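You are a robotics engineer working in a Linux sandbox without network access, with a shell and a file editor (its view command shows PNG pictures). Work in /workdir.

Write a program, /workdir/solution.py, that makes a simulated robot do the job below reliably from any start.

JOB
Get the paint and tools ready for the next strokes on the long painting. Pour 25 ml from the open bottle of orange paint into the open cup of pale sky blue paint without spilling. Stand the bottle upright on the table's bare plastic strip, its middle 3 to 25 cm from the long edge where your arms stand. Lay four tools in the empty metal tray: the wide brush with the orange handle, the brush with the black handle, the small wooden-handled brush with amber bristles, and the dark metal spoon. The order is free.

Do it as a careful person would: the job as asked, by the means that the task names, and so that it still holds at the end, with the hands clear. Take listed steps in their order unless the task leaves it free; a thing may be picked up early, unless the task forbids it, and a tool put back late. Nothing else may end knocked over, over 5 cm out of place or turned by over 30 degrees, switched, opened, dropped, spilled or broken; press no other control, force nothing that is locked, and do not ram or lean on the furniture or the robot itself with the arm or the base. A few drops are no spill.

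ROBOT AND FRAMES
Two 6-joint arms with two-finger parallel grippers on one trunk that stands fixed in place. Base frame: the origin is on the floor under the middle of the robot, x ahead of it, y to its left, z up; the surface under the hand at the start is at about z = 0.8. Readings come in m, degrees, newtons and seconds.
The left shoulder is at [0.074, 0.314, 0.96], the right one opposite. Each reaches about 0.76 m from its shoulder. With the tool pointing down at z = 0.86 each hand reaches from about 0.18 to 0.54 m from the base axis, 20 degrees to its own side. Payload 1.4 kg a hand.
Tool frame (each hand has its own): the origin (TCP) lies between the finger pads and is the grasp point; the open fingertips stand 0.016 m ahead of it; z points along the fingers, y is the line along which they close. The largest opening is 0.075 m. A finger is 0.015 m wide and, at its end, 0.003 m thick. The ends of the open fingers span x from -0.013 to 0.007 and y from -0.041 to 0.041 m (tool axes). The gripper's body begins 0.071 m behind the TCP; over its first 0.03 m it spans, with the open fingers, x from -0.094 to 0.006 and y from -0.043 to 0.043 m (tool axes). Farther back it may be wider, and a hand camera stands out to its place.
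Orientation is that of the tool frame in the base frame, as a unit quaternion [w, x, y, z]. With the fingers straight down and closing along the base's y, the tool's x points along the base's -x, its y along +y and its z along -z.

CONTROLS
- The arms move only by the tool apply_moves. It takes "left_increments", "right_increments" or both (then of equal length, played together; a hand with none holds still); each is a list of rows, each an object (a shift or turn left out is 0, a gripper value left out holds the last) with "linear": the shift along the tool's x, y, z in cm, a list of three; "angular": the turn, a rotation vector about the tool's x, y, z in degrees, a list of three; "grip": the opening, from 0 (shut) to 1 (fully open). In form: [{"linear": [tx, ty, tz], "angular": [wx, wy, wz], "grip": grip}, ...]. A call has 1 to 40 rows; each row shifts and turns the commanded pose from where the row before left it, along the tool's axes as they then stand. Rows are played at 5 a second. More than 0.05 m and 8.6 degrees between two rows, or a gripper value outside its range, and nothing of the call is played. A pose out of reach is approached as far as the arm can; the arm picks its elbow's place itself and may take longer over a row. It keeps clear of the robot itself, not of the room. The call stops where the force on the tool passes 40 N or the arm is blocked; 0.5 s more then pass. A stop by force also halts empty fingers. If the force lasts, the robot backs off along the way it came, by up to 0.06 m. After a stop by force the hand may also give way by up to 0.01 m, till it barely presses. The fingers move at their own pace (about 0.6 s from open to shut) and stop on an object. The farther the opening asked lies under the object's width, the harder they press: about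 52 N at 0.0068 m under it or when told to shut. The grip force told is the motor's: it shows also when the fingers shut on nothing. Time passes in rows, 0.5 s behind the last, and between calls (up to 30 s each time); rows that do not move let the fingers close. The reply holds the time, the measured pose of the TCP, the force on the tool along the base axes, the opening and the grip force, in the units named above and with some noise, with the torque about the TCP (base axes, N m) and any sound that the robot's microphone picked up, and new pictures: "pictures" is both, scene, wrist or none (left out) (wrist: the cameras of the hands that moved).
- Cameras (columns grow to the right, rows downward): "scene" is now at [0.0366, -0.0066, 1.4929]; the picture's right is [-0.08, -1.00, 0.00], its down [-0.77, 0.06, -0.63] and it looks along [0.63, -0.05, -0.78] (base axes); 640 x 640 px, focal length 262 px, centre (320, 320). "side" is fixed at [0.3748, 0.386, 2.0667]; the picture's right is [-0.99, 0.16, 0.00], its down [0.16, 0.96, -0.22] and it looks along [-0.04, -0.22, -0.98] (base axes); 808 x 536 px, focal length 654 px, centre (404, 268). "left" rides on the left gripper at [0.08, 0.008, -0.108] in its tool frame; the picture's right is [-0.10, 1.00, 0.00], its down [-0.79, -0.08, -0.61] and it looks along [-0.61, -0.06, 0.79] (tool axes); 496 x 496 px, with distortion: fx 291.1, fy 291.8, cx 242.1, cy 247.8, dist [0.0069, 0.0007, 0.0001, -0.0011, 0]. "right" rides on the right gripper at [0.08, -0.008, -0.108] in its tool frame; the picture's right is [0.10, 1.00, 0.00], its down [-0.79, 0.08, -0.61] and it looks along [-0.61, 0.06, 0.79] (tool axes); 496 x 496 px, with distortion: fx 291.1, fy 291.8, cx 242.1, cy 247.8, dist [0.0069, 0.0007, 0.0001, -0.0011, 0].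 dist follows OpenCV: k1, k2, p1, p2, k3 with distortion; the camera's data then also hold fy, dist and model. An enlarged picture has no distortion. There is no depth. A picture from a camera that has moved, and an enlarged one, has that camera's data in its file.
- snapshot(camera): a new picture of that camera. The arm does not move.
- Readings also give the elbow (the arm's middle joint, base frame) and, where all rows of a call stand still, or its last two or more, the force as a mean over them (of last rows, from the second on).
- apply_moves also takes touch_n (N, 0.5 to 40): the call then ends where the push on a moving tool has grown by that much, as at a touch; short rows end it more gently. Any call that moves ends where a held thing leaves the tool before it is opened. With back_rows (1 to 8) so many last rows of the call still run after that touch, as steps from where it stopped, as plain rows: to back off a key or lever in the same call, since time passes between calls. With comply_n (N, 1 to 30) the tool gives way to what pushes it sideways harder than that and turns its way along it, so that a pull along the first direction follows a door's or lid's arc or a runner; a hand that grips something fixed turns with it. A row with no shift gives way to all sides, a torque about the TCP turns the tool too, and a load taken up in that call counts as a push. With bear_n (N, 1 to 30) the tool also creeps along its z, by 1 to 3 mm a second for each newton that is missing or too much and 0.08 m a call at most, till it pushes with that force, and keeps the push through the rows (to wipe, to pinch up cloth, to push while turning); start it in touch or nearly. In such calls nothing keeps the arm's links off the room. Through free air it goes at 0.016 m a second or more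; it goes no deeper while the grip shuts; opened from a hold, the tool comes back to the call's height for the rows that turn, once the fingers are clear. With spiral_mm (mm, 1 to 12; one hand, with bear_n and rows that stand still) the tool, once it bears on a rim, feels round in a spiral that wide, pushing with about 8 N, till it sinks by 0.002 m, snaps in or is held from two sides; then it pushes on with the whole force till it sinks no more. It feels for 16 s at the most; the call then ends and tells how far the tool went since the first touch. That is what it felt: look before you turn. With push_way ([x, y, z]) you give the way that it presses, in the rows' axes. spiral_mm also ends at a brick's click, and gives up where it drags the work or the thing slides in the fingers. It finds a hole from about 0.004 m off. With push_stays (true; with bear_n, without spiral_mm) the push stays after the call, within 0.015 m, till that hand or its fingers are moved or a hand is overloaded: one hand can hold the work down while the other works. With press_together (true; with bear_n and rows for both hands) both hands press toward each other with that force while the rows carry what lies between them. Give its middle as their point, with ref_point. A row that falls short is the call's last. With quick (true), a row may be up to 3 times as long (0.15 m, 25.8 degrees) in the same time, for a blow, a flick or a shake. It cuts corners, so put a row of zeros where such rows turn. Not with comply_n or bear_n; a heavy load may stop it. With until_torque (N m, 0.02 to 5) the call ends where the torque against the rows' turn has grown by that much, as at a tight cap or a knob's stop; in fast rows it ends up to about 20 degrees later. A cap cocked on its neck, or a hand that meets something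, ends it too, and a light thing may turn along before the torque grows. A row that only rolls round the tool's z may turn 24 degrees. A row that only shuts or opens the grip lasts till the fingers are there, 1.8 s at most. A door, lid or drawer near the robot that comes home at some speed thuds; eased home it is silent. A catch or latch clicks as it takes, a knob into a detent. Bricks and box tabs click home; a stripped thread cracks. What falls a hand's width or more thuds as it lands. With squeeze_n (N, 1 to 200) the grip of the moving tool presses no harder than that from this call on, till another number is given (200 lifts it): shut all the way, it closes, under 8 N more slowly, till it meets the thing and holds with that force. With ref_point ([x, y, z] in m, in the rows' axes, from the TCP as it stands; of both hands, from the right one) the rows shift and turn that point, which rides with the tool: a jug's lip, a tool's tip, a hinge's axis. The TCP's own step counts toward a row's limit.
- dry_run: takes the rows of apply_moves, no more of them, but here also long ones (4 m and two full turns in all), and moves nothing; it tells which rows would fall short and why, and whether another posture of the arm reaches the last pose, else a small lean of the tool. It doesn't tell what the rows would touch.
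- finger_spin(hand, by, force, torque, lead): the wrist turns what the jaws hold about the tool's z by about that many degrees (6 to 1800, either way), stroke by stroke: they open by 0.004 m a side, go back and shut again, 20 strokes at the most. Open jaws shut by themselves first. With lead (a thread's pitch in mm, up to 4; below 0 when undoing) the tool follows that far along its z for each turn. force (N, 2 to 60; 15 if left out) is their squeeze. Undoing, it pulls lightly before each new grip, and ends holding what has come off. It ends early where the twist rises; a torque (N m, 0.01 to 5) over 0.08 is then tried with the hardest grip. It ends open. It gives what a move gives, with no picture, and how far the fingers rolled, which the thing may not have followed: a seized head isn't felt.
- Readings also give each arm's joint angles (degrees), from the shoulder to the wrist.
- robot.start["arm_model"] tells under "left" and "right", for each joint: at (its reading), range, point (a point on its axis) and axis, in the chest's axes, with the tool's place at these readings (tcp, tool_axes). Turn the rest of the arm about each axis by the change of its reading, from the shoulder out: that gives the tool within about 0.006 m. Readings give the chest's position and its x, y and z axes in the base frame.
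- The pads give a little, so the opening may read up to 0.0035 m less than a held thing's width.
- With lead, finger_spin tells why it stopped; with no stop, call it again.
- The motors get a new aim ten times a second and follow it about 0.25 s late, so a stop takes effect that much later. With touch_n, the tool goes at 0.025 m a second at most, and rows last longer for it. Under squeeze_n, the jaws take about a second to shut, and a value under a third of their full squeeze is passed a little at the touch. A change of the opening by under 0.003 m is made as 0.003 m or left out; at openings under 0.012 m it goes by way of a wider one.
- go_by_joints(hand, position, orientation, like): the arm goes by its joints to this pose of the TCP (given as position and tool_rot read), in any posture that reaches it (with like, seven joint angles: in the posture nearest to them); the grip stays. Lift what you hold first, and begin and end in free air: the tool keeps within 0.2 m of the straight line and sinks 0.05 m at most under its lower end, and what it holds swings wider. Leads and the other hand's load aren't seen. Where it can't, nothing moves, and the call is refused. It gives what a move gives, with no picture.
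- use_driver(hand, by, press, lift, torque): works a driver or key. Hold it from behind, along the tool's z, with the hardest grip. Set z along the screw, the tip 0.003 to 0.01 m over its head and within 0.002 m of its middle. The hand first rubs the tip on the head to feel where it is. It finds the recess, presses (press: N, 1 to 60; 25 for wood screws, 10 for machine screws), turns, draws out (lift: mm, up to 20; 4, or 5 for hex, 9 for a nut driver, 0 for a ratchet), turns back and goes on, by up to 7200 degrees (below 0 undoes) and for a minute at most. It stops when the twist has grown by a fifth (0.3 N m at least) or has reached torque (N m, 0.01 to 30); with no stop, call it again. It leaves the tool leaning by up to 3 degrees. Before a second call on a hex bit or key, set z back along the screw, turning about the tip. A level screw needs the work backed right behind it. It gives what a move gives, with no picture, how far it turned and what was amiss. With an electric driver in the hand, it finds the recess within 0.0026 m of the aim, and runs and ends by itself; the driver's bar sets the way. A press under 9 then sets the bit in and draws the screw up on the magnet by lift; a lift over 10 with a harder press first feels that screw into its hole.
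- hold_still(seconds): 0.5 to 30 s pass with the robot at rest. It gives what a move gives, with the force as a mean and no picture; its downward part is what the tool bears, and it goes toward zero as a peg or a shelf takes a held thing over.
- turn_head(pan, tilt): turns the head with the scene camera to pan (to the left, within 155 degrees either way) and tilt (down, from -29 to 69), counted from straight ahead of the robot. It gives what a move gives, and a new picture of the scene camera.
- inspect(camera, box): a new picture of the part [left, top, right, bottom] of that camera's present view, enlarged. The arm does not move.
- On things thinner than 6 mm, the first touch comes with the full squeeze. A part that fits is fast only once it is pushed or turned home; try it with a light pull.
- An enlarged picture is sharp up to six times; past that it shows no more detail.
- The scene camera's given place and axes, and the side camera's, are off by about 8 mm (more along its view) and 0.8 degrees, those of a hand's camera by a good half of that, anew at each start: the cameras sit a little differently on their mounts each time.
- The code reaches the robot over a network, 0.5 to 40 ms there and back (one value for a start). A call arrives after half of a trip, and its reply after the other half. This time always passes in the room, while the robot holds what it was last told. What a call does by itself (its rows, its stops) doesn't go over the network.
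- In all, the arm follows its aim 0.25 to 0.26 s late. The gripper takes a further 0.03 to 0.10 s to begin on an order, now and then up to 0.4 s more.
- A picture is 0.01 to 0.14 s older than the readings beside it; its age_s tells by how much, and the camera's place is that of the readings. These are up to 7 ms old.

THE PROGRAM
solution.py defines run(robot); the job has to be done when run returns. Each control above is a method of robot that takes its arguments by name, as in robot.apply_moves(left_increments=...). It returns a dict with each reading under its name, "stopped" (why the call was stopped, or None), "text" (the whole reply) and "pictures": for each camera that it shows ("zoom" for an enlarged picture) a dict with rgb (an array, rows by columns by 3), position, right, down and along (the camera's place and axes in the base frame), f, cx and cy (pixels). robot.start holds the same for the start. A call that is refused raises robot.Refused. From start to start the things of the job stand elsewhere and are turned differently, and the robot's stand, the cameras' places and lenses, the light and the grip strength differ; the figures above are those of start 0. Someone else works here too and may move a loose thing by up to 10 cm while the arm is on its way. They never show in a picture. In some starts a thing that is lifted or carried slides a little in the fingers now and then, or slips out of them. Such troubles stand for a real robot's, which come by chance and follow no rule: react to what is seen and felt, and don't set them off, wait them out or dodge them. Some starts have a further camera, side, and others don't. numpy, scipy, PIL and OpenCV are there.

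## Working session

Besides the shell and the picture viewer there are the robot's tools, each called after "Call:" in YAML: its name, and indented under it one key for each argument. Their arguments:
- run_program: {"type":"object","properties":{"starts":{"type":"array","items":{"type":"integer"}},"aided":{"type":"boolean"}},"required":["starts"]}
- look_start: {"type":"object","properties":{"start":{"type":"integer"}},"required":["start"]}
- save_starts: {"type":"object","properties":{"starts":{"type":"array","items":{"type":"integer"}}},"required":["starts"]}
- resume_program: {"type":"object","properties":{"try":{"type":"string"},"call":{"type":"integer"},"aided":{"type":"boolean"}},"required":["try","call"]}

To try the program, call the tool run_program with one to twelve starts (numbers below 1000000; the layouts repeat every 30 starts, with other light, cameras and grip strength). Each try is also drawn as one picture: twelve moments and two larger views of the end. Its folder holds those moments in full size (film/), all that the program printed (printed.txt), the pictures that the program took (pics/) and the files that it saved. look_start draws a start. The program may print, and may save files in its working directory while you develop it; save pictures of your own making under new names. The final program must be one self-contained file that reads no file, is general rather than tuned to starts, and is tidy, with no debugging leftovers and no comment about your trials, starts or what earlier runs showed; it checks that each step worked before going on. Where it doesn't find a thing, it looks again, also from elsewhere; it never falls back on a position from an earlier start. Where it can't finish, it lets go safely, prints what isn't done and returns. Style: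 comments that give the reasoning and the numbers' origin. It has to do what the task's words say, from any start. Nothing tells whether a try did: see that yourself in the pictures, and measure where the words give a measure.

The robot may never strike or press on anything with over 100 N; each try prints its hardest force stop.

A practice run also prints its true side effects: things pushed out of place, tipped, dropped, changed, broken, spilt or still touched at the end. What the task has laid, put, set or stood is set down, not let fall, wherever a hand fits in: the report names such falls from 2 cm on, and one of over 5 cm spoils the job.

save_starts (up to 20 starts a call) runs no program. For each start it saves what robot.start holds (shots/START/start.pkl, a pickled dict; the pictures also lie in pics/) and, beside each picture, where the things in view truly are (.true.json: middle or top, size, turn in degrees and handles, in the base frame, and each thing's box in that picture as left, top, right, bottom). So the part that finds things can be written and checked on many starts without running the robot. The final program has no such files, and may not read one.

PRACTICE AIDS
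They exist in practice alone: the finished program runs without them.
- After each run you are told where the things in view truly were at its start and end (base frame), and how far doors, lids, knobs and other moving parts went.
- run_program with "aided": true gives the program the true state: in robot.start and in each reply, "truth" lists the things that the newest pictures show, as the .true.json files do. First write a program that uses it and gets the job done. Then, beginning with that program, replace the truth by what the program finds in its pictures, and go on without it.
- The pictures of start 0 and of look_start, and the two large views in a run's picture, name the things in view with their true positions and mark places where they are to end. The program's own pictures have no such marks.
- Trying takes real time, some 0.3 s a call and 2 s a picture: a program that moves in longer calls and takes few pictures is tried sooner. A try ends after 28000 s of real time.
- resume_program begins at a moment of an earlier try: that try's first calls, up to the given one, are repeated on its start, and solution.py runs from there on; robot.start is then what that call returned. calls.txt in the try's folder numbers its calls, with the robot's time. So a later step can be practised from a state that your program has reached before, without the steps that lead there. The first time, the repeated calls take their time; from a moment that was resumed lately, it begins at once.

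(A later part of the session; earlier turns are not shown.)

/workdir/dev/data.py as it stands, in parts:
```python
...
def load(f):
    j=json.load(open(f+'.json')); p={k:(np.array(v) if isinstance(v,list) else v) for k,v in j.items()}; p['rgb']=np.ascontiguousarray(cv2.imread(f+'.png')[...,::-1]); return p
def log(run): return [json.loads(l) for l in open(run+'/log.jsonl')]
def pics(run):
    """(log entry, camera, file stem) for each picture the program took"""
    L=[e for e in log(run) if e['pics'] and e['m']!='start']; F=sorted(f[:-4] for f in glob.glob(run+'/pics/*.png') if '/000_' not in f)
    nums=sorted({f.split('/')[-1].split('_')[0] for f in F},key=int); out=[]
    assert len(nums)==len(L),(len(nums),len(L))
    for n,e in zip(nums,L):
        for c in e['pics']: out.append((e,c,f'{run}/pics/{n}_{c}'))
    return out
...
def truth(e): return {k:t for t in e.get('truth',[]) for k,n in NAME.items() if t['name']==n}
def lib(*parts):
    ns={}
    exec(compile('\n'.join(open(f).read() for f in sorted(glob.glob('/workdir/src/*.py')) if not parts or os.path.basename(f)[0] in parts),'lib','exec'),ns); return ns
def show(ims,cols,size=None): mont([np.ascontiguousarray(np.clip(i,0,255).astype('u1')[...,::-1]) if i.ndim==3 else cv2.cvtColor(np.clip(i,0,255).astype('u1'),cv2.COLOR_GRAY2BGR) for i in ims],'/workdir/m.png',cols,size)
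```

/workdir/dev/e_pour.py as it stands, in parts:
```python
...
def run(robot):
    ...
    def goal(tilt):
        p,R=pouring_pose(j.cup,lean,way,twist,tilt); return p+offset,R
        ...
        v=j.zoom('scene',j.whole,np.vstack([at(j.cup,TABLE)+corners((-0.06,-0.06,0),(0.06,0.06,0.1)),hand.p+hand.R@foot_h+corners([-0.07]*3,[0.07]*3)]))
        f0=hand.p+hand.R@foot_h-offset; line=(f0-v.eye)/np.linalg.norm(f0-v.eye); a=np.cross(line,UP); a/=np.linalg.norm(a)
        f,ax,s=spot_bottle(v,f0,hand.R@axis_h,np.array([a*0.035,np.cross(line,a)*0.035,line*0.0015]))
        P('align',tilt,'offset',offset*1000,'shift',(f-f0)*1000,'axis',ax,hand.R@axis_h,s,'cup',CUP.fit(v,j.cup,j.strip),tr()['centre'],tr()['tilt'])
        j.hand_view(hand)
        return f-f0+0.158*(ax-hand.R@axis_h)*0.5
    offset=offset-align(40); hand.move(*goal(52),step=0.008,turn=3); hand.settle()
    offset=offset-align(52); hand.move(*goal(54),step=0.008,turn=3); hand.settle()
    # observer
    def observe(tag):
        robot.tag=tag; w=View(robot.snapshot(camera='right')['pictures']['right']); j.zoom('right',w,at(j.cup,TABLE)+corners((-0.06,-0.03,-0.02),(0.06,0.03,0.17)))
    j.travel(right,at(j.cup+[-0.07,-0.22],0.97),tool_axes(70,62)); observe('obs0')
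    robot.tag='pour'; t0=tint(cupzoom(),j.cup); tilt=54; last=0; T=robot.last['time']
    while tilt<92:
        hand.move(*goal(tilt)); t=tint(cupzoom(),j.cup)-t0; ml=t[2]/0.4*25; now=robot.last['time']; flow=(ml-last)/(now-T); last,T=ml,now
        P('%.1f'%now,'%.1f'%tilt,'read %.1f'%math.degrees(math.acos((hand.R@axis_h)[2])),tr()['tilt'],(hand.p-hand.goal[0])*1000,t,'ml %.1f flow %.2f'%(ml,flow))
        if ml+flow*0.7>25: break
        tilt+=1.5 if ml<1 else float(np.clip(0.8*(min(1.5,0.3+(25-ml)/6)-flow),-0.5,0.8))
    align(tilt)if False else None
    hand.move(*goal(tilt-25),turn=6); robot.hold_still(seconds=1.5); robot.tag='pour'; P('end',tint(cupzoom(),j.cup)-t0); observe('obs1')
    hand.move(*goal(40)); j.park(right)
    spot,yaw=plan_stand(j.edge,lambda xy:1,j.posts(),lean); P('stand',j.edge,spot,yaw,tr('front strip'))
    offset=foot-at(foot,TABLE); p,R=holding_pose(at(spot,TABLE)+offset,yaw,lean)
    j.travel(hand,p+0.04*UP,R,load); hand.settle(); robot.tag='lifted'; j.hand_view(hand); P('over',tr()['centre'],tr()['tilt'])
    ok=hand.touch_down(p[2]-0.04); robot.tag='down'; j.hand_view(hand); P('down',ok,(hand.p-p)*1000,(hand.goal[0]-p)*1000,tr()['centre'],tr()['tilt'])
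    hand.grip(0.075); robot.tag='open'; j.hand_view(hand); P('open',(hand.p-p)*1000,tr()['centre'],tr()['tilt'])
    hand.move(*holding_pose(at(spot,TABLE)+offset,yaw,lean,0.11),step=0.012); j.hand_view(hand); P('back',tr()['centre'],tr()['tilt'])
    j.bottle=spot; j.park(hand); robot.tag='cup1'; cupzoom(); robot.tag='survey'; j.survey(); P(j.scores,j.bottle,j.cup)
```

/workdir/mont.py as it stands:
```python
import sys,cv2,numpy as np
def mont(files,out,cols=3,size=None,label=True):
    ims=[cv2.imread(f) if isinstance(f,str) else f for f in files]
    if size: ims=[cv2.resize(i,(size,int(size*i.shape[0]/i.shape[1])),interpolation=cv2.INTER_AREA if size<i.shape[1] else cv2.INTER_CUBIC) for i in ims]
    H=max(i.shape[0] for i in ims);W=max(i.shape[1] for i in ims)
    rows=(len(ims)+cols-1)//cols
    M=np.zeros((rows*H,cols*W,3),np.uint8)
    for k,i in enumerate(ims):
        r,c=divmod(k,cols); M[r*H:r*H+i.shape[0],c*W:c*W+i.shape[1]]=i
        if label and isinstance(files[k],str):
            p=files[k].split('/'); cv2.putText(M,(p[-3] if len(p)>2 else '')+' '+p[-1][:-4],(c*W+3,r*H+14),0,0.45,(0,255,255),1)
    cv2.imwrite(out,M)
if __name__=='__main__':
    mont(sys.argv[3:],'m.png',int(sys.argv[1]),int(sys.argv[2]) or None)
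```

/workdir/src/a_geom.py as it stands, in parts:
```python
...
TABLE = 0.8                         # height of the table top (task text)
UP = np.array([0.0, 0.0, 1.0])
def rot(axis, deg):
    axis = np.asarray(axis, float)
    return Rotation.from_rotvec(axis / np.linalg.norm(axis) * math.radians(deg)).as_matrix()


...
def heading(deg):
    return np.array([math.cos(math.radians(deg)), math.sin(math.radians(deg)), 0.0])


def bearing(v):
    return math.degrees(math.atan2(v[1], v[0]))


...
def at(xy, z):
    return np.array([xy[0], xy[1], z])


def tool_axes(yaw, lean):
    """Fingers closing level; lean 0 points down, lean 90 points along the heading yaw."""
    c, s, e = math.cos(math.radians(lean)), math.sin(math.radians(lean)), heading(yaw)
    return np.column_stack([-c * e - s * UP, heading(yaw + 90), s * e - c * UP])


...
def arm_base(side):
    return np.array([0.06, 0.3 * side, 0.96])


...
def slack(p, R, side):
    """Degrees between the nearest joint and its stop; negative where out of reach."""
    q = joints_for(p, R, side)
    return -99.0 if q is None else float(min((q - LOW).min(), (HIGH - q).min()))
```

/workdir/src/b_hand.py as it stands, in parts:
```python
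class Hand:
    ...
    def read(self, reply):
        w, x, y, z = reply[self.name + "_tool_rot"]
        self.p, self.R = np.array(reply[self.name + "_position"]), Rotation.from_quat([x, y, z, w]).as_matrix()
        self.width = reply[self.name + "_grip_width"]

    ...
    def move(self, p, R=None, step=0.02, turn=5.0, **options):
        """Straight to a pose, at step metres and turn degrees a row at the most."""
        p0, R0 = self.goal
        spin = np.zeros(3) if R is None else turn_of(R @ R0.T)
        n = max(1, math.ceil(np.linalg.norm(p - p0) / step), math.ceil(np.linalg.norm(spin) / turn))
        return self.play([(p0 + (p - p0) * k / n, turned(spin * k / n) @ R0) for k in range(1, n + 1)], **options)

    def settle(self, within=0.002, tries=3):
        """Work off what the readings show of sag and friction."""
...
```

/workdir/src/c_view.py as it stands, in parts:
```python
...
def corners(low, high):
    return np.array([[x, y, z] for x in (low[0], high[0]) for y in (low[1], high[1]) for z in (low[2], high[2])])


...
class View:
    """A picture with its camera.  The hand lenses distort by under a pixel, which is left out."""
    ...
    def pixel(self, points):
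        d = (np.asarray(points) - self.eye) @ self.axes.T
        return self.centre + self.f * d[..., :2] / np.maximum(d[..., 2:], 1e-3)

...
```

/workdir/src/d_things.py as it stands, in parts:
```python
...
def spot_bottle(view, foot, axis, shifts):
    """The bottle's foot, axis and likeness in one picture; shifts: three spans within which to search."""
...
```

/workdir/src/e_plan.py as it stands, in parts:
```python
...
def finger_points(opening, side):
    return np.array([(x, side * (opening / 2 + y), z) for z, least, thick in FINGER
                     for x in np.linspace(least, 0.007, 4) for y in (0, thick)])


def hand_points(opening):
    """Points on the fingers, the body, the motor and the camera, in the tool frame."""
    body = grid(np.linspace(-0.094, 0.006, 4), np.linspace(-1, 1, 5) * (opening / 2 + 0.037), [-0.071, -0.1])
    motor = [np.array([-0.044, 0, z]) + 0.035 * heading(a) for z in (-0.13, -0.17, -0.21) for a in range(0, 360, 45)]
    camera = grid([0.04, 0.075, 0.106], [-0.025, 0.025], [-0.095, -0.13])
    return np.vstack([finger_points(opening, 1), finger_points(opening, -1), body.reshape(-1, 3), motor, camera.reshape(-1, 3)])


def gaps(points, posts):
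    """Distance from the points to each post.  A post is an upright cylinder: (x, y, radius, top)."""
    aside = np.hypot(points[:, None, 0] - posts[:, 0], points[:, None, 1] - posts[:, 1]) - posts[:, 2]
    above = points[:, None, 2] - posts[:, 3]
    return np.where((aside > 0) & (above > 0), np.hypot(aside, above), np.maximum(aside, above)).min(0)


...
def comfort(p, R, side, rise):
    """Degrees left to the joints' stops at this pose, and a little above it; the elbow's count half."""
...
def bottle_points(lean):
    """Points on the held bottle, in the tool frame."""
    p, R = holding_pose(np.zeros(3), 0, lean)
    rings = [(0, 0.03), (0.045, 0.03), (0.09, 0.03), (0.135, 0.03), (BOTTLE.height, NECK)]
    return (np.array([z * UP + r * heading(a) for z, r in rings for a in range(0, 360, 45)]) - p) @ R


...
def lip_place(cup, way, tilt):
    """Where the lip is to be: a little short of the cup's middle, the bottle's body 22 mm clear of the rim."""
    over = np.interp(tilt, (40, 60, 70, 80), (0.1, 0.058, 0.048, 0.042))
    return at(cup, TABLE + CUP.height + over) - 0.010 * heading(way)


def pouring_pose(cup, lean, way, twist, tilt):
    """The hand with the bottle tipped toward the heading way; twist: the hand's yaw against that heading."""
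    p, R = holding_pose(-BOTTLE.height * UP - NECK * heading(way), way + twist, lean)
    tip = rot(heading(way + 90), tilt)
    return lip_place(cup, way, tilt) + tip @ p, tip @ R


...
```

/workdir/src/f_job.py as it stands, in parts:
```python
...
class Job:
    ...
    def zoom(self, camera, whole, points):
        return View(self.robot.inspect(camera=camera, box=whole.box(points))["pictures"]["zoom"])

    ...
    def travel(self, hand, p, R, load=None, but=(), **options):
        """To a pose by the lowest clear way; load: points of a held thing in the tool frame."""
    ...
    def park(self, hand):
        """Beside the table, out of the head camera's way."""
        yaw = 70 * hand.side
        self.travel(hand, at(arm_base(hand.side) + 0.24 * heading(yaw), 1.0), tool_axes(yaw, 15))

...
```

View /workdir/m.png

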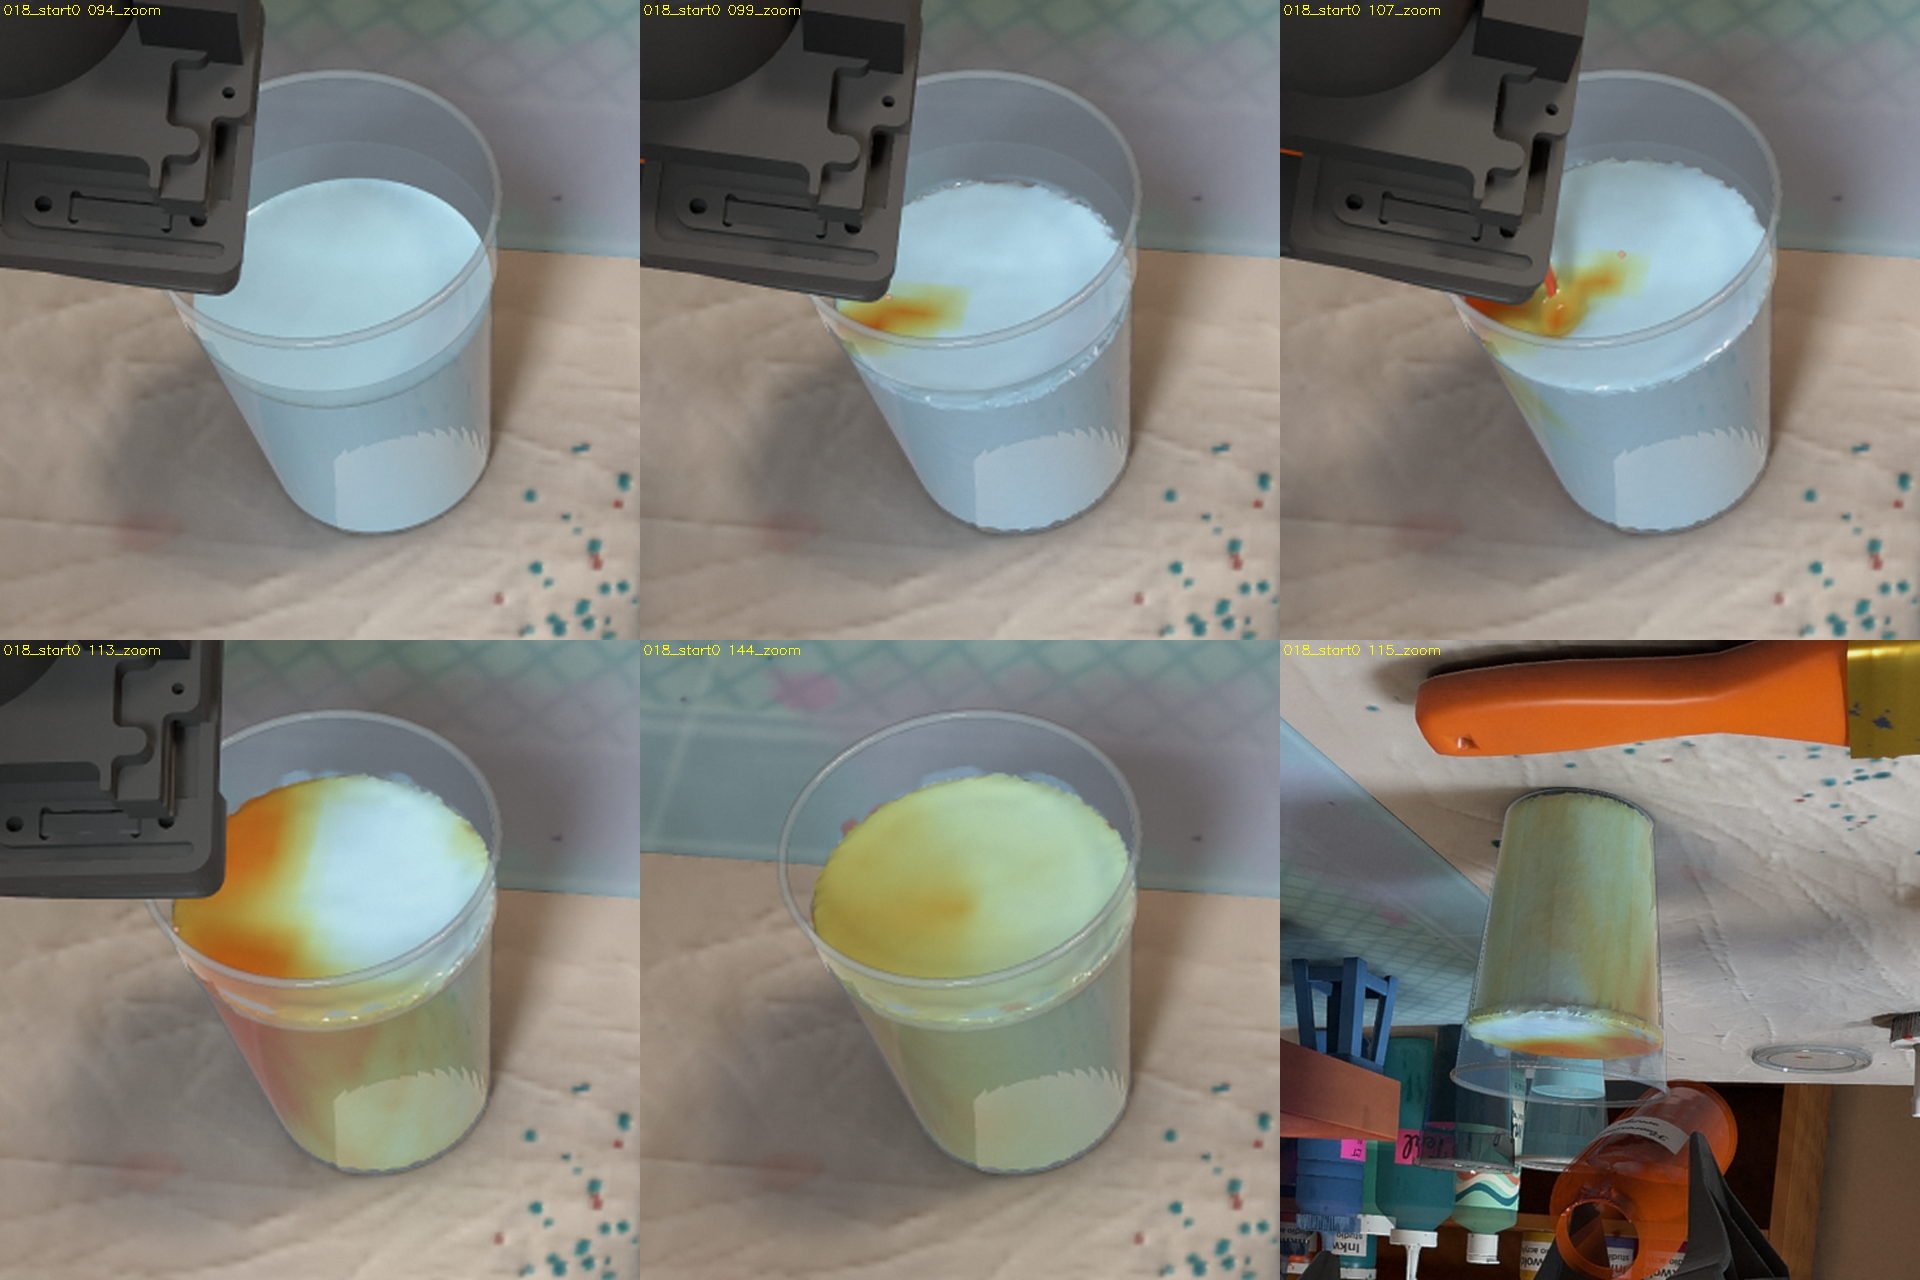

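```bash
cd /workdir && cat > /tmp/a.py <<'E'
from data import *
globals().update(lib())
ims=[]
for run in ('runs/018_start0','runs/018_start12'):
    P=pics(run)
    L=[(e,f) for e,c,f in P if c=='left' and (e['tag'] in('look 0.110','look 0.055','open'))]
    for e,f in L:
        v=View(load(f)); t=truth(e).get('bottle'); foot=at(t['centre'],TABLE)
        foot,axis,s=spot_bottle(v,foot,UP,np.eye(3)*0.03)
        d=at(v.eye-foot,0); d/=np.linalg.norm(d); side=np.cross(axis,d)
        a=np.radians(np.linspace(-50,50,41)); hs=np.arange(-0.01,0.17,0.0002)
        pts=foot+hs[:,None,None]*axis+0.029*(np.cos(a)[:,None]*d+np.sin(a)[:,None]*side)
        val=v.read(pts)[0]; b=np.median(val[...,0],1); g=b[5:]-b[:-5]; i=np.argmax(g*(hs[5:]>0.04)*(hs[5:]<0.125))
        print(run,e['tag'],round(s,2),'level',round(hs[i]*1000+0.5,1),round(float(g[i]),2),'cam z',round(v.eye[2]-foot[2],3))
        ims.append(v.rgb)
show(ims,4,400)
E
./py /tmp/a.py
```

```text
runs/018_start0 look 0.110 0.95 level 85.7 0.19 cam z 0.101
runs/018_start0 look 0.055 0.97 level 83.1 0.32 cam z 0.067
runs/018_start0 open 0.92 level 63.7 0.38 cam z 0.052
runs/018_start0 open 0.94 level 64.9 0.29 cam z 0.103
runs/018_start12 look 0.110 0.95 level 102.3 0.19 cam z 0.105
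runs/018_start12 look 0.055 0.96 level 101.1 0.33 cam z 0.1
runs/018_start12 open 0.83 level 95.9 0.12 cam z 0.075
runs/018_start12 open 0.89 level 74.1 0.09 cam z 0.112
```

View /workdir/m.png

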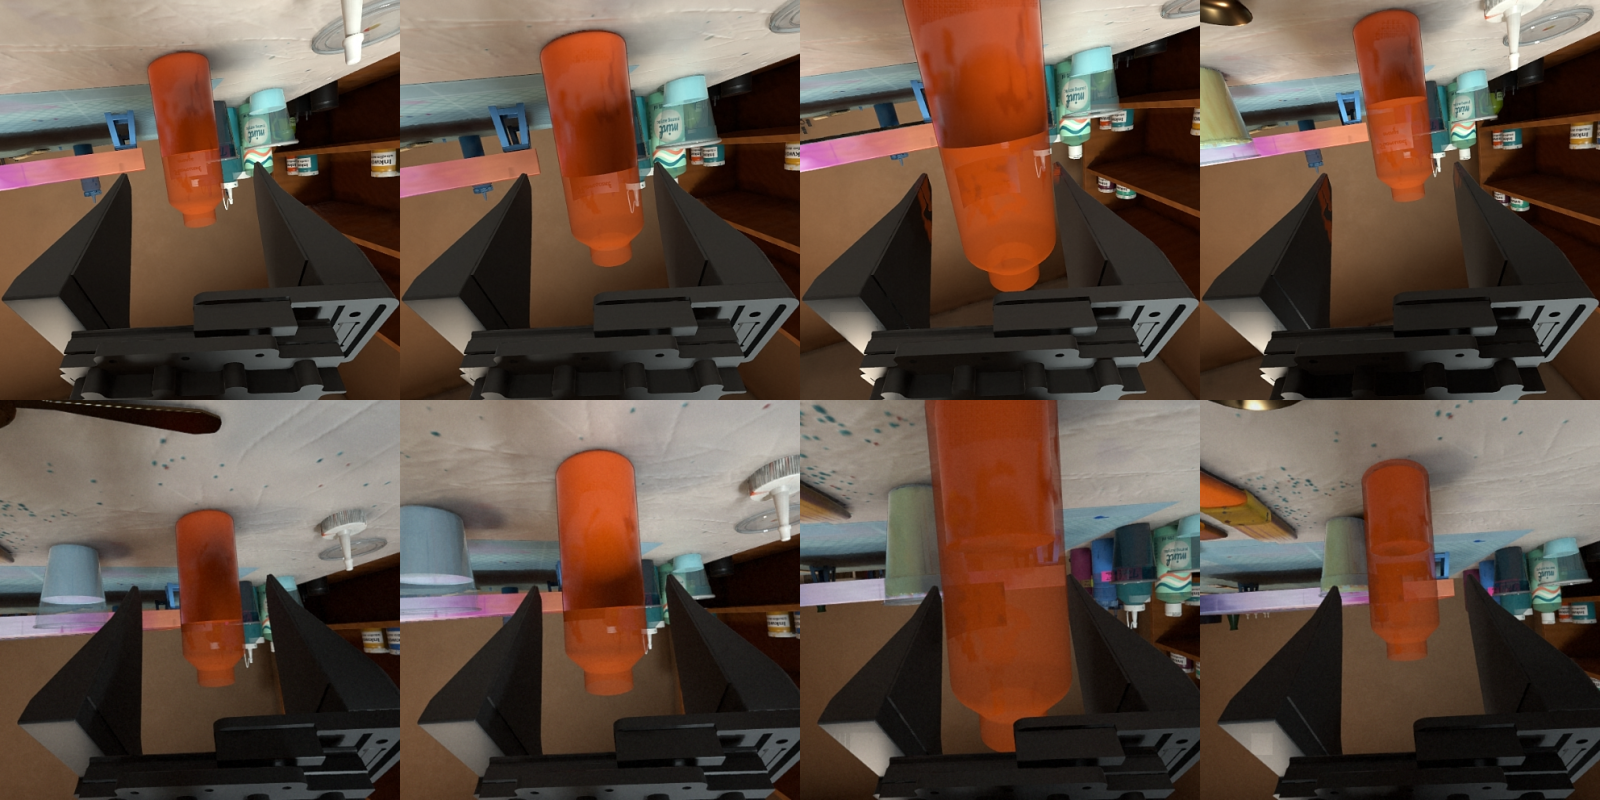

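```bash
cd /workdir && cat > /tmp/a.py <<'E'
from data import *
globals().update(lib())
ims=[]
for run,off,lean in (('runs/018_start0',[9.3,16.3,0],69),('runs/018_start12',[6.4,2.3,15.5],55)):
    P=pics(run); LG=log(run)
    for e,c,f in [x for x in P if x[0]['tag']=='pour'][-8::4]+[x for x in P if x[0]['tag'].startswith('align 52') and x[1]=='zoom']:
        r=[x for x in LG[:e['n']] if 'left_position' in x][-1]; w,x,y,z=r['left_tool_rot']; R=Rotation.from_quat([x,y,z,w]).as_matrix(); p=np.array(r['left_position'])-np.array(off)/1000
        v=View(load(f)); im=v.rgb.copy()
        for part in (corners((-0.094,-0.067,-0.06),(0.006,0.067,-0.1)),finger_points(0.058,1),finger_points(0.058,-1),bottle_points(lean)):
            cv2.polylines(im,[cv2.convexHull(v.pixel(part@R.T+p).astype('i4'))],True,(0,255,0),1)
        ims.append(im)
show(ims,3,500)
E
./py /tmp/a.py
```

```text
(no output)
```

View /workdir/m.png

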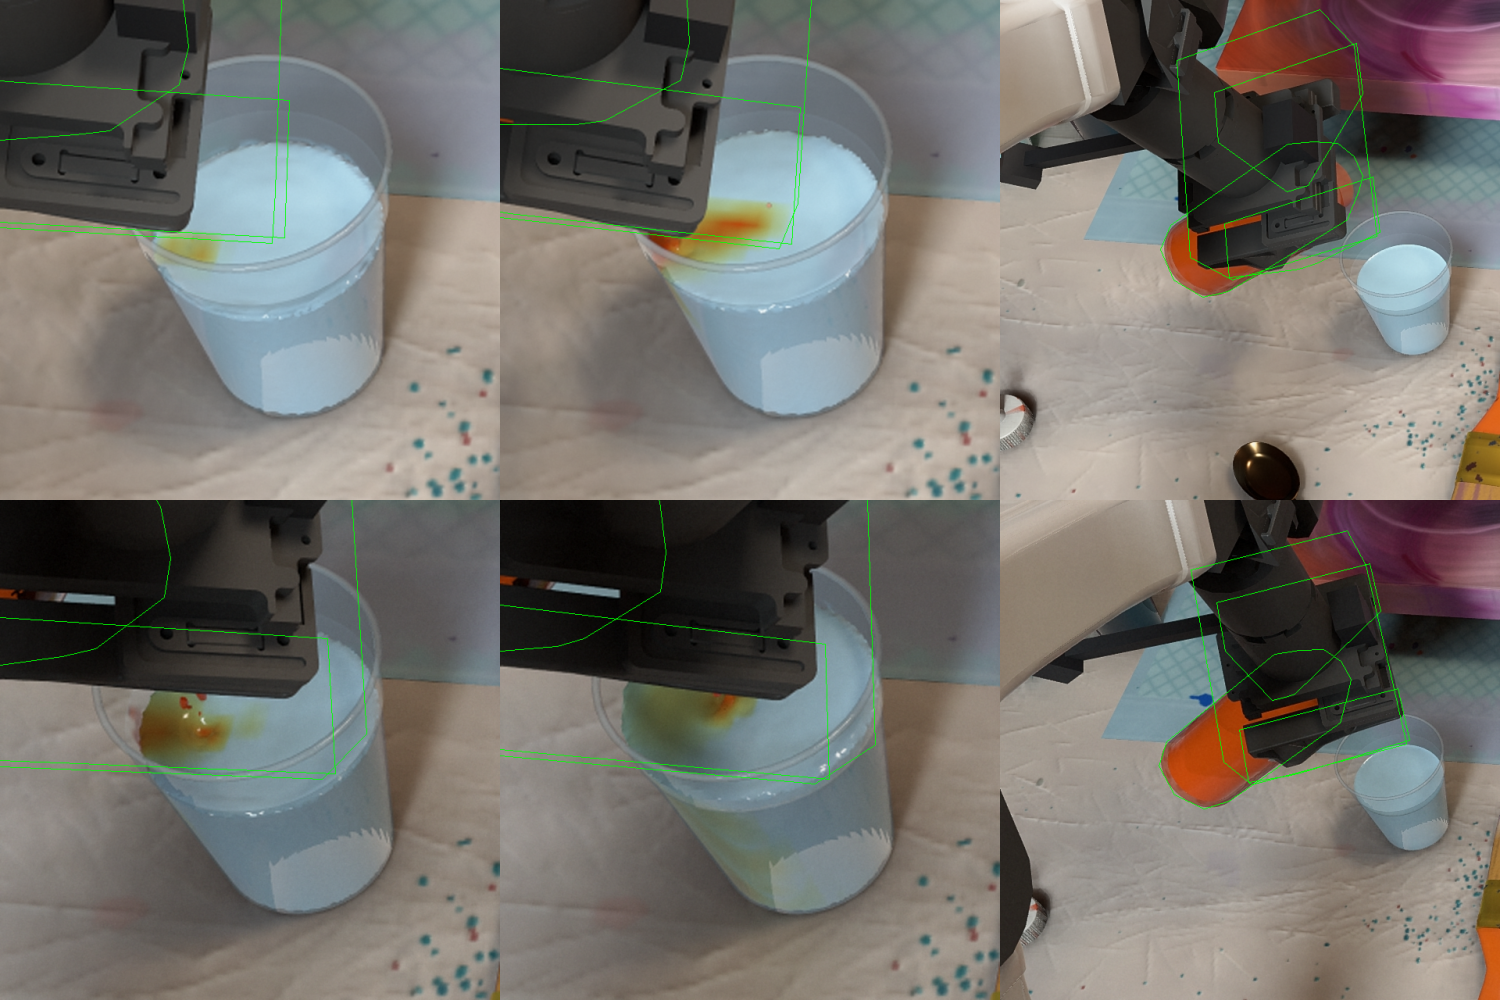

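```bash
cd /workdir && python3 - <<'E'
s=open('src/e_plan.py').read()
s=s.replace("np.interp(tilt, (40, 60, 70, 80), (0.1, 0.058, 0.048, 0.042))","np.interp(tilt, (40, 60, 70, 80), (0.11, 0.066, 0.054, 0.045))").replace("- 0.010 * heading(way)","+ 0.006 * heading(way)")
open('src/e_plan.py','w').write(s)
E
cat > /tmp/a.py <<'E'
from data import *
globals().update(lib())
eye=np.array([0.037,0.003,1.49]); v=View({'rgb':np.zeros((4,4,3)),'position':eye,'right':[0,-1,0],'down':[-0.85,0,-0.527],'along':[0.527,0,-0.85],'f':1000,'cx':0,'cy':0})
for lean in (69,55):
 for cup in np.array([(0.45,0.21),(0.49,0.33),(0.52,0.16),(0.594,0.293)]):
  print(lean,cup,'cols twist 0..50: ease/visible deg/clear')
  b=bearing(cup); arc=np.array([at(cup,0.869)+0.033*heading(b+a) for a in range(-60,61,5)]); post=np.array([[*cup,0.04,0.894]])
  for way in b-np.arange(110,171,10):
    o=''
    for tw in range(0,51,10):
        P=[pouring_pose(cup,lean,way,tw,t) for t in (45,65,75,85)]; ease=min(comfort(p,R,1,0.0) for p,R in P); vis=999
        for p,R in P[2:]:
            h=cv2.convexHull(v.pixel(corners((-0.094,-0.067,-0.06),(0.006,0.067,-0.1))@R.T+p).astype('f4'))
            vis=min(vis,5*sum(cv2.pointPolygonTest(h,tuple(map(float,u)),False)<0 for u in v.pixel(arc)))
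        c=min(gaps(hand_points(0.058)@R.T+p,post)[0] for p,R in P)
        o+='  %3.0f/%3d/%2.0f'%(ease,vis,c*1e3) if ease>0 else '      .     '
    if o.strip(' .'): print('  %4.0f'%(way-b),o)
E
./py /tmp/a.py
```

```text
69 [0.45 0.21] cols twist 0..50: ease/visible deg/clear
  -110    11/ 30/27   24/  5/21   36/  0/16   47/  0/12   52/  0/ 9   46/  0/ 9
  -120    11/ 35/27   25/ 25/21   39/ 20/16   43/ 20/12   44/ 15/ 9   43/ 10/ 9
  -130     4/ 45/27   18/ 40/21   29/ 35/16   32/ 30/12   33/ 25/ 9   33/ 25/ 9
  -140       .        10/ 50/21   17/ 45/16   21/ 40/12   23/ 40/ 9   25/ 35/ 9
  -150       .           .         6/ 55/16   11/ 50/12   13/ 50/ 9   16/ 45/ 9
  -160       .           .           .         1/ 65/12    4/ 60/ 9    8/ 60/ 9
69 [0.49 0.33] cols twist 0..50: ease/visible deg/clear
  -110     8/ 75/27   24/ 40/21   38/ 10/16   44/  5/12   45/  0/ 9   45/  0/ 9
  -120     0/ 80/27   17/ 50/21   32/ 35/16   34/ 30/12   34/ 25/ 9   35/ 20/ 9
  -130       .         9/ 60/21   21/ 50/16   23/ 45/12   25/ 40/ 9   26/ 35/ 9
  -140       .         0/ 80/21    9/ 65/16   13/ 60/12   15/ 50/ 9   18/ 45/ 9
  -150       .           .           .         3/ 75/12    6/ 70/ 9   10/ 60/ 9
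  -160       .           .           .           .           .         1/ 80/ 9
69 [0.52 0.16] cols twist 0..50: ease/visible deg/clear
  -110       .        13/ 15/21   29/  0/16   36/  0/12   42/  0/ 9   47/  0/ 9
  -120       .        12/ 30/21   29/ 25/16   36/ 20/12   38/ 15/ 9   38/ 10/ 9
  -130       .         1/ 45/21   22/ 40/16   27/ 35/12   28/ 30/ 9   29/ 25/ 9
  -140       .           .        12/ 55/16   17/ 50/12   19/ 45/ 9   21/ 40/ 9
  -150       .           .           .         7/ 60/12   10/ 55/ 9   13/ 50/ 9
  -160       .           .           .           .         1/ 70/ 9    5/ 65/ 9
69 [0.594 0.293] cols twist 0..50: ease/visible deg/clear
  -110       .           .        17/ 35/16   27/  5/12   34/  0/ 9   39/  0/ 9
  -120       .           .         8/ 50/16   23/ 35/12   31/ 25/ 9   32/ 20/ 9
  -130       .           .           .        17/ 50/12   22/ 45/ 9   24/ 35/ 9
  -140       .           .           .         3/ 70/12   13/ 60/ 9   16/ 50/ 9
  -150       .           .           .           .         4/ 80/ 9    8/ 70/ 9
55 [0.45 0.21] cols twist 0..50: ease/visible deg/clear
  -110     5/  0/28   16/  0/23   28/  0/18   39/  0/14   43/  0/11   37/  0/10
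  -120    12/  0/28   24/  0/23   36/  0/18   45/  0/14   47/  0/11   43/  0/10
  -130    10/  0/28   22/  0/23   33/  0/18   38/  0/14   39/  0/11   39/  0/10
  -140     7/ 10/28   17/  5/23   25/  5/18   26/  0/14   28/  0/11   29/  0/10
  -150     1/ 10/28    7/ 10/23   14/ 10/18   15/ 10/14   18/ 10/11   20/  5/10
  -160       .           .         3/ 15/18    5/ 15/14    8/ 15/11   12/ 10/10
  -170       .           .           .           .           .         5/ 20/10
55 [0.49 0.33] cols twist 0..50: ease/visible deg/clear
  -110     6/ 20/28   19/  5/23   32/  0/18   41/  0/14   45/  0/11   42/  0/10
  -120     6/ 15/28   19/  0/23   31/  0/18   40/  0/14   40/  0/11   40/  0/10
  -130     2/ 25/28   16/ 15/23   27/  5/18   28/  0/14   29/  0/11   30/  0/10
  -140       .        10/ 25/23   15/ 20/18   17/ 20/14   19/ 15/11   21/ 10/10
  -150       .           .         4/ 30/18    7/ 25/14   10/ 20/11   14/ 15/10
  -160       .           .           .           .         1/ 30/11    6/ 25/10
55 [0.52 0.16] cols twist 0..50: ease/visible deg/clear
  -110       .         5/  0/23   21/  0/18   31/  0/14   36/  0/11   41/  0/10
  -120       .        11/  0/23   26/  0/18   32/  0/14   37/  0/11   41/  0/10
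  -130       .         7/  0/23   23/  0/18   31/  0/14   33/  0/11   33/  0/10
  -140       .         1/ 15/23   19/ 10/18   21/  5/14   22/  5/11   24/  0/10
  -150       .           .         8/ 20/18   10/ 15/14   13/ 15/11   17/ 10/10
  -160       .           .           .         1/ 20/14    5/ 20/11    9/ 20/10
  -170       .           .           .           .           .         2/ 25/10
55 [0.594 0.293] cols twist 0..50: ease/visible deg/clear
  -110       .           .        10/  5/18   21/  0/14   28/  0/11   33/  0/10
  -120       .           .         5/  0/18   19/  0/14   27/  0/11   32/  0/10
  -130       .           .           .        16/ 10/14   25/  0/11   26/  0/10
  -140       .           .           .        12/ 25/14   16/ 20/11   19/ 10/10
  -150       .           .           .           .         7/ 30/11   11/ 20/10
  -160       .           .           .           .           .         4/ 30/10
```

```bash
cd /workdir && python3 - <<'E'
s=open('src/e_plan.py').read()
s=s.replace("+ 0.006 * heading(way)","+ 0.012 * heading(way)").replace("(0.11, 0.066, 0.054, 0.045)","(0.12, 0.072, 0.057, 0.046)")
s+='''

def watching_pose(cup, far, elevation):
    """The right hand with its camera on the paint in the cup, which shows beyond the fingertips."""
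    yaw = bearing(at(cup, 0) - arm_base(-1))
    R = tool_axes(yaw, 66 - elevation)
    eye = at(cup, TABLE + 0.068) - far * rot(heading(yaw + 90), elevation) @ heading(yaw)
    return eye - R @ (0.08, -0.008, -0.108), R
'''
open('src/e_plan.py','w').write(s)
s=open('dev/e_pour.py').read()
a=s.index("    # observer"); b=s.index("    hand.move(*goal(40)); j.park(right)")
s=s[:a]+'''    hand.move(*goal(62),step=0.008,turn=3); hand.settle()
    for el in (4,12,22,32):
        far=next(f for f in np.arange(0.34,0.6,0.02) if slack(*watching_pose(j.cup,f,el),-1)>8); P('watch',el,far)
        j.travel(right,*watching_pose(j.cup,far,el)); right.settle(0.005)
        robot.tag='obs %d'%el; w=View(robot.snapshot(camera='right')['pictures']['right']); j.zoom('right',w,at(j.cup,TABLE)+corners((-0.06,-0.06,-0.04),(0.06,0.06,0.17)))
    return
'''+s[b:]
open('dev/e_watch.py','w').write(s)
E
./build e_watch; cat > /tmp/a.py <<'E'
from data import *
globals().update(lib())
for cup in np.array([(0.45,0.21),(0.49,0.33),(0.52,0.16),(0.594,0.293),(0.6,0.4)]):
    print(cup,[next((round(float(f),2) for f in np.arange(0.34,0.6,0.02) if slack(*watching_pose(cup,f,el),-1)>8),None) for el in (4,12,22,28,32)])
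E
./py /tmp/a.py
```

```text
[0.45 0.21] [0.34, 0.34, 0.34, 0.34, 0.34]
[0.49 0.33] [0.34, 0.34, 0.34, 0.36, 0.44]
[0.52 0.16] [0.34, 0.34, 0.34, 0.34, 0.34]
[0.594 0.293] [0.34, 0.34, 0.34, 0.42, None]
[0.6 0.4] [0.34, 0.36, 0.46, None, None]
```

```bash
cd /workdir && sed -i 's/for el in (4,12,22,32):/for el in (4,12,20,28):/' dev/e_watch.py && ./build e_watch
```

```text
(no output)
```

Call:
run_program:
  starts: [3,12,17,10]
  aided: true

```text
start 3: the program ran to its end; ended at 61 s after 59 calls; force stops 0; side effects: bottle orange tipped; bottle orange is still touched; picture: runs/019_start3/film.png
truly, at the start (base frame, m): orange squeeze bottle middle [0.525, 0.261, 0.879], turned 120.0 degrees; sky blue paint cup middle [0.52, 0.16, 0.847], turned -90.0 degrees; bare front strip top [0.41, 0.031, 0.8], turned -90.0 degrees; wide orange brush middle [0.421, 0.065, 0.809], turned 0.0 degrees; metal drip tray middle [0.419, -0.167, 0.811], turned 176.0 degrees; black mop brush middle [0.372, 0.006, 0.81], turned -2.0 degrees; small amber brush middle [0.478, -0.437, 0.804], turned 92.0 degrees; old spoon middle [0.305, 0.185, 0.803], turned 84.0 degrees; orange nozzle cap middle [0.4, 0.45, 0.826], turned -90.0 degrees; sky blue cup lid middle [0.48, 0.55, 0.803], turned -90.0 degrees; canvas riser middle [0.726, 0.324, 0.83], turned -90.0 degrees; canvas riser middle [0.73, -0.242, 0.83], turned -76.0 degrees; viridian cup lid middle [0.719, 0.482, 0.898], turned -50.0 degrees; viridian paint cup middle [0.719, 0.481, 0.849], turned -50.0 degrees; aqua cup lid middle [0.673, 0.563, 0.886], turned 10.0 degrees; aqua paint cup middle [0.673, 0.563, 0.843], turned 10.0 degrees
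truly, at the end (base frame, m): orange squeeze bottle middle [0.517, 0.224, 0.942], turned 41.0 degrees; sky blue paint cup middle [0.52, 0.16, 0.847], turned -90.0 degrees; bare front strip top [0.41, 0.031, 0.8], turned -90.0 degrees; wide orange brush middle [0.421, 0.065, 0.809], turned 0.0 degrees; metal drip tray middle [0.419, -0.167, 0.811], turned 176.0 degrees; black mop brush middle [0.372, 0.006, 0.81], turned -2.0 degrees; small amber brush middle [0.478, -0.437, 0.804], turned 92.0 degrees; old spoon middle [0.305, 0.185, 0.803], turned 84.0 degrees; canvas riser middle [0.726, 0.324, 0.83], turned -90.0 degrees; orange nozzle tip middle [0.4, 0.45, 0.851], turned -90.0 degrees; orange nozzle cap middle [0.4, 0.45, 0.826], turned -90.0 degrees; viridian cup lid middle [0.719, 0.482, 0.898], turned -50.0 degrees; viridian paint cup middle [0.719, 0.481, 0.849], turned -50.0 degrees; sky blue cup lid middle [0.48, 0.55, 0.803], turned -90.0 degrees; long painted canvas middle [0.852, 0.045, 0.878], turned -90.0 degrees; aqua cup lid middle [0.673, 0.563, 0.886], turned 10.0 degrees

start 12: the program ran to its end; ended at 54 s after 52 calls; force stops 0; side effects: bottle orange tipped; bottle orange is still touched; picture: runs/019_start12/film.png
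truly, at the start (base frame, m): orange squeeze bottle middle [0.376, 0.402, 0.879], turned 66.0 degrees; sky blue paint cup middle [0.47, 0.26, 0.847], turned -90.0 degrees; bare front strip top [0.36, 0.131, 0.8], turned -90.0 degrees; wide orange brush middle [0.371, 0.165, 0.809], turned 0.0 degrees; metal drip tray middle [0.375, -0.08, 0.811], turned 0.0 degrees; black mop brush middle [0.371, 0.086, 0.81], turned 0.0 degrees; small amber brush middle [0.272, -0.286, 0.804], turned -129.0 degrees; old spoon middle [0.261, 0.3, 0.803], turned 89.0 degrees; orange nozzle cap middle [0.35, 0.55, 0.826], turned -90.0 degrees; canvas riser middle [0.676, 0.424, 0.83], turned -90.0 degrees; canvas riser middle [0.68, -0.142, 0.83], turned -76.0 degrees; sky blue cup lid middle [0.43, 0.65, 0.803], turned -90.0 degrees; viridian cup lid middle [0.669, 0.582, 0.898], turned -50.0 degrees; viridian paint cup middle [0.669, 0.581, 0.849], turned -50.0 degrees; spray trigger middle [0.806, -0.36, 0.956], turned to -0.0 degrees (shut 0.0, open 20.0); spray bottle middle [0.822, -0.332, 0.877], turned 60.0 degrees
truly, at the end (base frame, m): orange squeeze bottle middle [0.467, 0.326, 0.947], turned -15.0 degrees; sky blue paint cup middle [0.47, 0.26, 0.847], turned -90.0 degrees; bare front strip top [0.36, 0.131, 0.8], turned -90.0 degrees; wide orange brush middle [0.371, 0.165, 0.809], turned 0.0 degrees; metal drip tray middle [0.375, -0.08, 0.811], turned 0.0 degrees; black mop brush middle [0.371, 0.086, 0.81], turned 0.0 degrees; small amber brush middle [0.272, -0.286, 0.804], turned -129.0 degrees; old spoon middle [0.261, 0.3, 0.803], turned 89.0 degrees; canvas riser middle [0.676, 0.424, 0.83], turned -90.0 degrees; orange nozzle tip middle [0.35, 0.55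, 0.851], turned -90.0 degrees; orange nozzle cap middle [0.35, 0.55, 0.826], turned -90.0 degrees; viridian cup lid middle [0.669, 0.582, 0.898], turned -50.0 degrees; viridian paint cup middle [0.669, 0.581, 0.849], turned -50.0 degrees; sky blue cup lid middle [0.43, 0.65, 0.803], turned -90.0 degrees; long painted canvas middle [0.802, 0.145, 0.878], turned -90.0 degrees; aqua cup lid middle [0.623, 0.663, 0.886], turned 10.0 degrees
truly, parts that move: spray trigger turns from 0 (shut) to 20 (open) degrees: -0 at the start, -0 to -0 on the way, -0 at the end

start 17: the program ran to its end; ended at 58 s after 55 calls; force stops 0; side effects: bottle orange tipped; bottle orange is still touched; picture: runs/019_start17/film.png
truly, at the start (base frame, m): orange squeeze bottle middle [0.38, 0.447, 0.879], turned 108.0 degrees; sky blue paint cup middle [0.488, 0.333, 0.847], turned 21.0 degrees; bare front strip top [0.41, 0.131, 0.8], turned -90.0 degrees; wide orange brush middle [0.421, 0.165, 0.809], turned 0.0 degrees; metal drip tray middle [0.433, -0.121, 0.811], turned 84.0 degrees; black mop brush middle [0.364, 0.094, 0.81], turned 172.0 degrees; small amber brush middle [0.478, -0.354, 0.804], turned -29.0 degrees; old spoon middle [0.341, 0.255, 0.803], turned 20.0 degrees; orange nozzle tip middle [0.4, 0.55, 0.851], turned -90.0 degrees; orange nozzle cap middle [0.4, 0.55, 0.826], turned -90.0 degrees; sky blue cup lid middle [0.48, 0.65, 0.803], turned -90.0 degrees; canvas riser middle [0.73, -0.142, 0.83], turned -76.0 degrees; aqua cup lid middle [0.673, 0.663, 0.886], turned 10.0 degrees; aqua paint cup middle [0.673, 0.663, 0.843], turned 10.0 degrees
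truly, at the end (base frame, m): orange squeeze bottle middle [0.472, 0.394, 0.939], turned 20.0 degrees; sky blue paint cup middle [0.488, 0.333, 0.847], turned 21.0 degrees; bare front strip top [0.41, 0.131, 0.8], turned -90.0 degrees; wide orange brush middle [0.421, 0.165, 0.809], turned 0.0 degrees; metal drip tray middle [0.433, -0.121, 0.811], turned 84.0 degrees; black mop brush middle [0.364, 0.094, 0.81], turned 172.0 degrees; small amber brush middle [0.478, -0.354, 0.804], turned -29.0 degrees; old spoon middle [0.341, 0.255, 0.803], turned 20.0 degrees; orange nozzle tip middle [0.4, 0.55, 0.851], turned -90.0 degrees; orange nozzle cap middle [0.4, 0.55, 0.826], turned -90.0 degrees; canvas riser middle [0.726, 0.424, 0.83], turned -90.0 degrees; sky blue cup lid middle [0.48, 0.65, 0.803], turned -90.0 degrees; viridian cup lid middle [0.719, 0.582, 0.898], turned -50.0 degrees; viridian paint cup middle [0.719, 0.581, 0.849], turned -50.0 degrees; aqua cup lid middle [0.673, 0.663, 0.886], turned 10.0 degrees; aqua paint cup middle [0.673, 0.663, 0.843], turned 10.0 degrees

start 10: the program ran to its end; ended at 53 s after 49 calls; force stops 0; side effects: bottle orange tipped; bottle orange is still touched; picture: runs/019_start10/film.png
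truly, at the start (base frame, m): orange squeeze bottle middle [0.535, 0.343, 0.879], turned 76.0 degrees; sky blue paint cup middle [0.514, 0.222, 0.847], turned 21.0 degrees; bare front strip top [0.46, 0.081, 0.8], turned -90.0 degrees; wide orange brush middle [0.471, 0.115, 0.809], turned 0.0 degrees; metal drip tray middle [0.475, -0.13, 0.811], turned 0.0 degrees; black mop brush middle [0.471, 0.036, 0.81], turned 0.0 degrees; small amber brush middle [0.416, -0.377, 0.804], turned 151.0 degrees; old spoon middle [0.412, 0.315, 0.803], turned 104.0 degrees; orange nozzle tip middle [0.45, 0.5, 0.851], turned -90.0 degrees; orange nozzle cap middle [0.45, 0.5, 0.826], turned -90.0 degrees; sky blue cup lid middle [0.53, 0.6, 0.803], turned -90.0 degrees; canvas riser middle [0.78, -0.192, 0.83], turned -76.0 degrees; aqua cup lid middle [0.723, 0.613, 0.886], turned 10.0 degrees; aqua paint cup middle [0.723, 0.613, 0.843], turned 10.0 degrees
truly, at the end (base frame, m): orange squeeze bottle middle [0.52, 0.285, 0.942], turned 1.0 degrees; sky blue paint cup middle [0.514, 0.222, 0.847], turned 21.0 degrees; bare front strip top [0.46, 0.081, 0.8], turned -90.0 degrees; wide orange brush middle [0.471, 0.115, 0.809], turned 0.0 degrees; metal drip tray middle [0.475, -0.13, 0.811], turned 0.0 degrees; black mop brush middle [0.471, 0.036, 0.81], turned 0.0 degrees; small amber brush middle [0.416, -0.377, 0.804], turned 151.0 degrees; old spoon middle [0.412, 0.315, 0.803], turned 104.0 degrees; orange nozzle tip middle [0.45, 0.5, 0.851], turned -90.0 degrees; orange nozzle cap middle [0.45, 0.5, 0.826], turned -90.0 degrees; canvas riser middle [0.776, 0.374, 0.83], turned -90.0 degrees; sky blue cup lid middle [0.53, 0.6, 0.803], turned -90.0 degrees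; viridian paint cup middle [0.769, 0.531, 0.849], turned -50.0 degrees; long painted canvas middle [0.902, 0.095, 0.878], turned -90.0 degrees; teal nozzle cap middle [0.834, 0.572, 0.972], turned 158.0 degrees; teal squeeze bottle middle [0.834, 0.572, 0.879], turned 158.0 degrees
```

```bash
cd /workdir && cat > /tmp/a.py <<'E'
from data import *
F=[]
for run in sorted(glob.glob('runs/019_*')):
    P=pics(run); F+=[f+'.png' for e,c,f in P if e['tag'].startswith('obs') and c=='zoom']+[f+'.png' for e,c,f in P if e['tag'].startswith('align 52') and c=='zoom']
mont(F,'m.png',5,380)
E
./py /tmp/a.py; grep -h -E "^(look|grip|lift|plan)" runs/019_*/notes.txt
```

```text
look 0.11 shift [-5.8126  8.9944  0.3013] axis [0.0354 1.3704] 0.9407 [0.535, 0.343, 0.879] 0
look 0.055 shift [-1.2326  0.9301  1.188 ] axis [0.0504 1.4175] 0.9308 [0.535, 0.343, 0.879] 0
look 0.0 shift [ 6.0553 -0.8318 -2.5813] axis [0.078  1.5857] 0.9452 [0.537, 0.343, 0.88] 2
grip 0.0578 [0.538, 0.341, 0.88] 2
lift 0.0578 [0.539, 0.341, 0.918] 3
plan -16.6707 55 -98.2652 20
look 0.11 shift [ 1.1083  6.4779 13.3834] axis [-0.0149 -0.4835] 0.9531 [0.376, 0.402, 0.879] 0
look 0.055 shift [-2.2434  3.6113 -0.6088] axis [-0.0162 -0.3354] 0.959 [0.376, 0.402, 0.879] 0
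look 0.0 shift [-0.397   0.3    -1.0097] axis [-0.0643 -0.84  ] 0.9545 [0.376, 0.402, 0.879] 0
grip 0.0586 [0.375, 0.405, 0.879] 0
lift 0.0586 [0.373, 0.404, 0.917] 1
plan 17.1349 55 -91.0043 15
look 0.11 shift [4.0099 1.4094 1.7744] axis [-0.1057 -2.4616] 0.9493 [0.38, 0.447, 0.879] 0
look 0.055 shift [-0.1123 -2.3053 -0.6146] axis [-0.0892 -1.7642] 0.961 [0.38, 0.447, 0.879] 0
look 0.0 shift [ 1.2145 -0.9824  0.4578] axis [-0.1052 -1.5399] 0.9695 [0.384, 0.449, 0.88] 3
grip 0.0571 [0.384, 0.451, 0.88] 3
lift 0.0571 [0.383, 0.451, 0.918] 5
plan 25.6968 62 -75.1521 15
look 0.11 shift [  7.0506 -10.4066   6.0787] axis [-0.1198 -2.8836] 0.9394 [0.525, 0.261, 0.879] 0
look 0.055 shift [ 1.6103 -4.1992 -2.6918] axis [-0.0411 -0.8828] 0.9444 [0.525, 0.261, 0.879] 0
look 0.0 shift [-0.557  -2.4246 -5.004 ] axis [-0.0529 -0.6577] 0.9583 [0.525, 0.261, 0.879] 0
grip 0.0564 [0.527, 0.262, 0.879] 0
lift 0.0564 [0.526, 0.261, 0.913] 1
plan -13.2498 69 -91.9537 20
```

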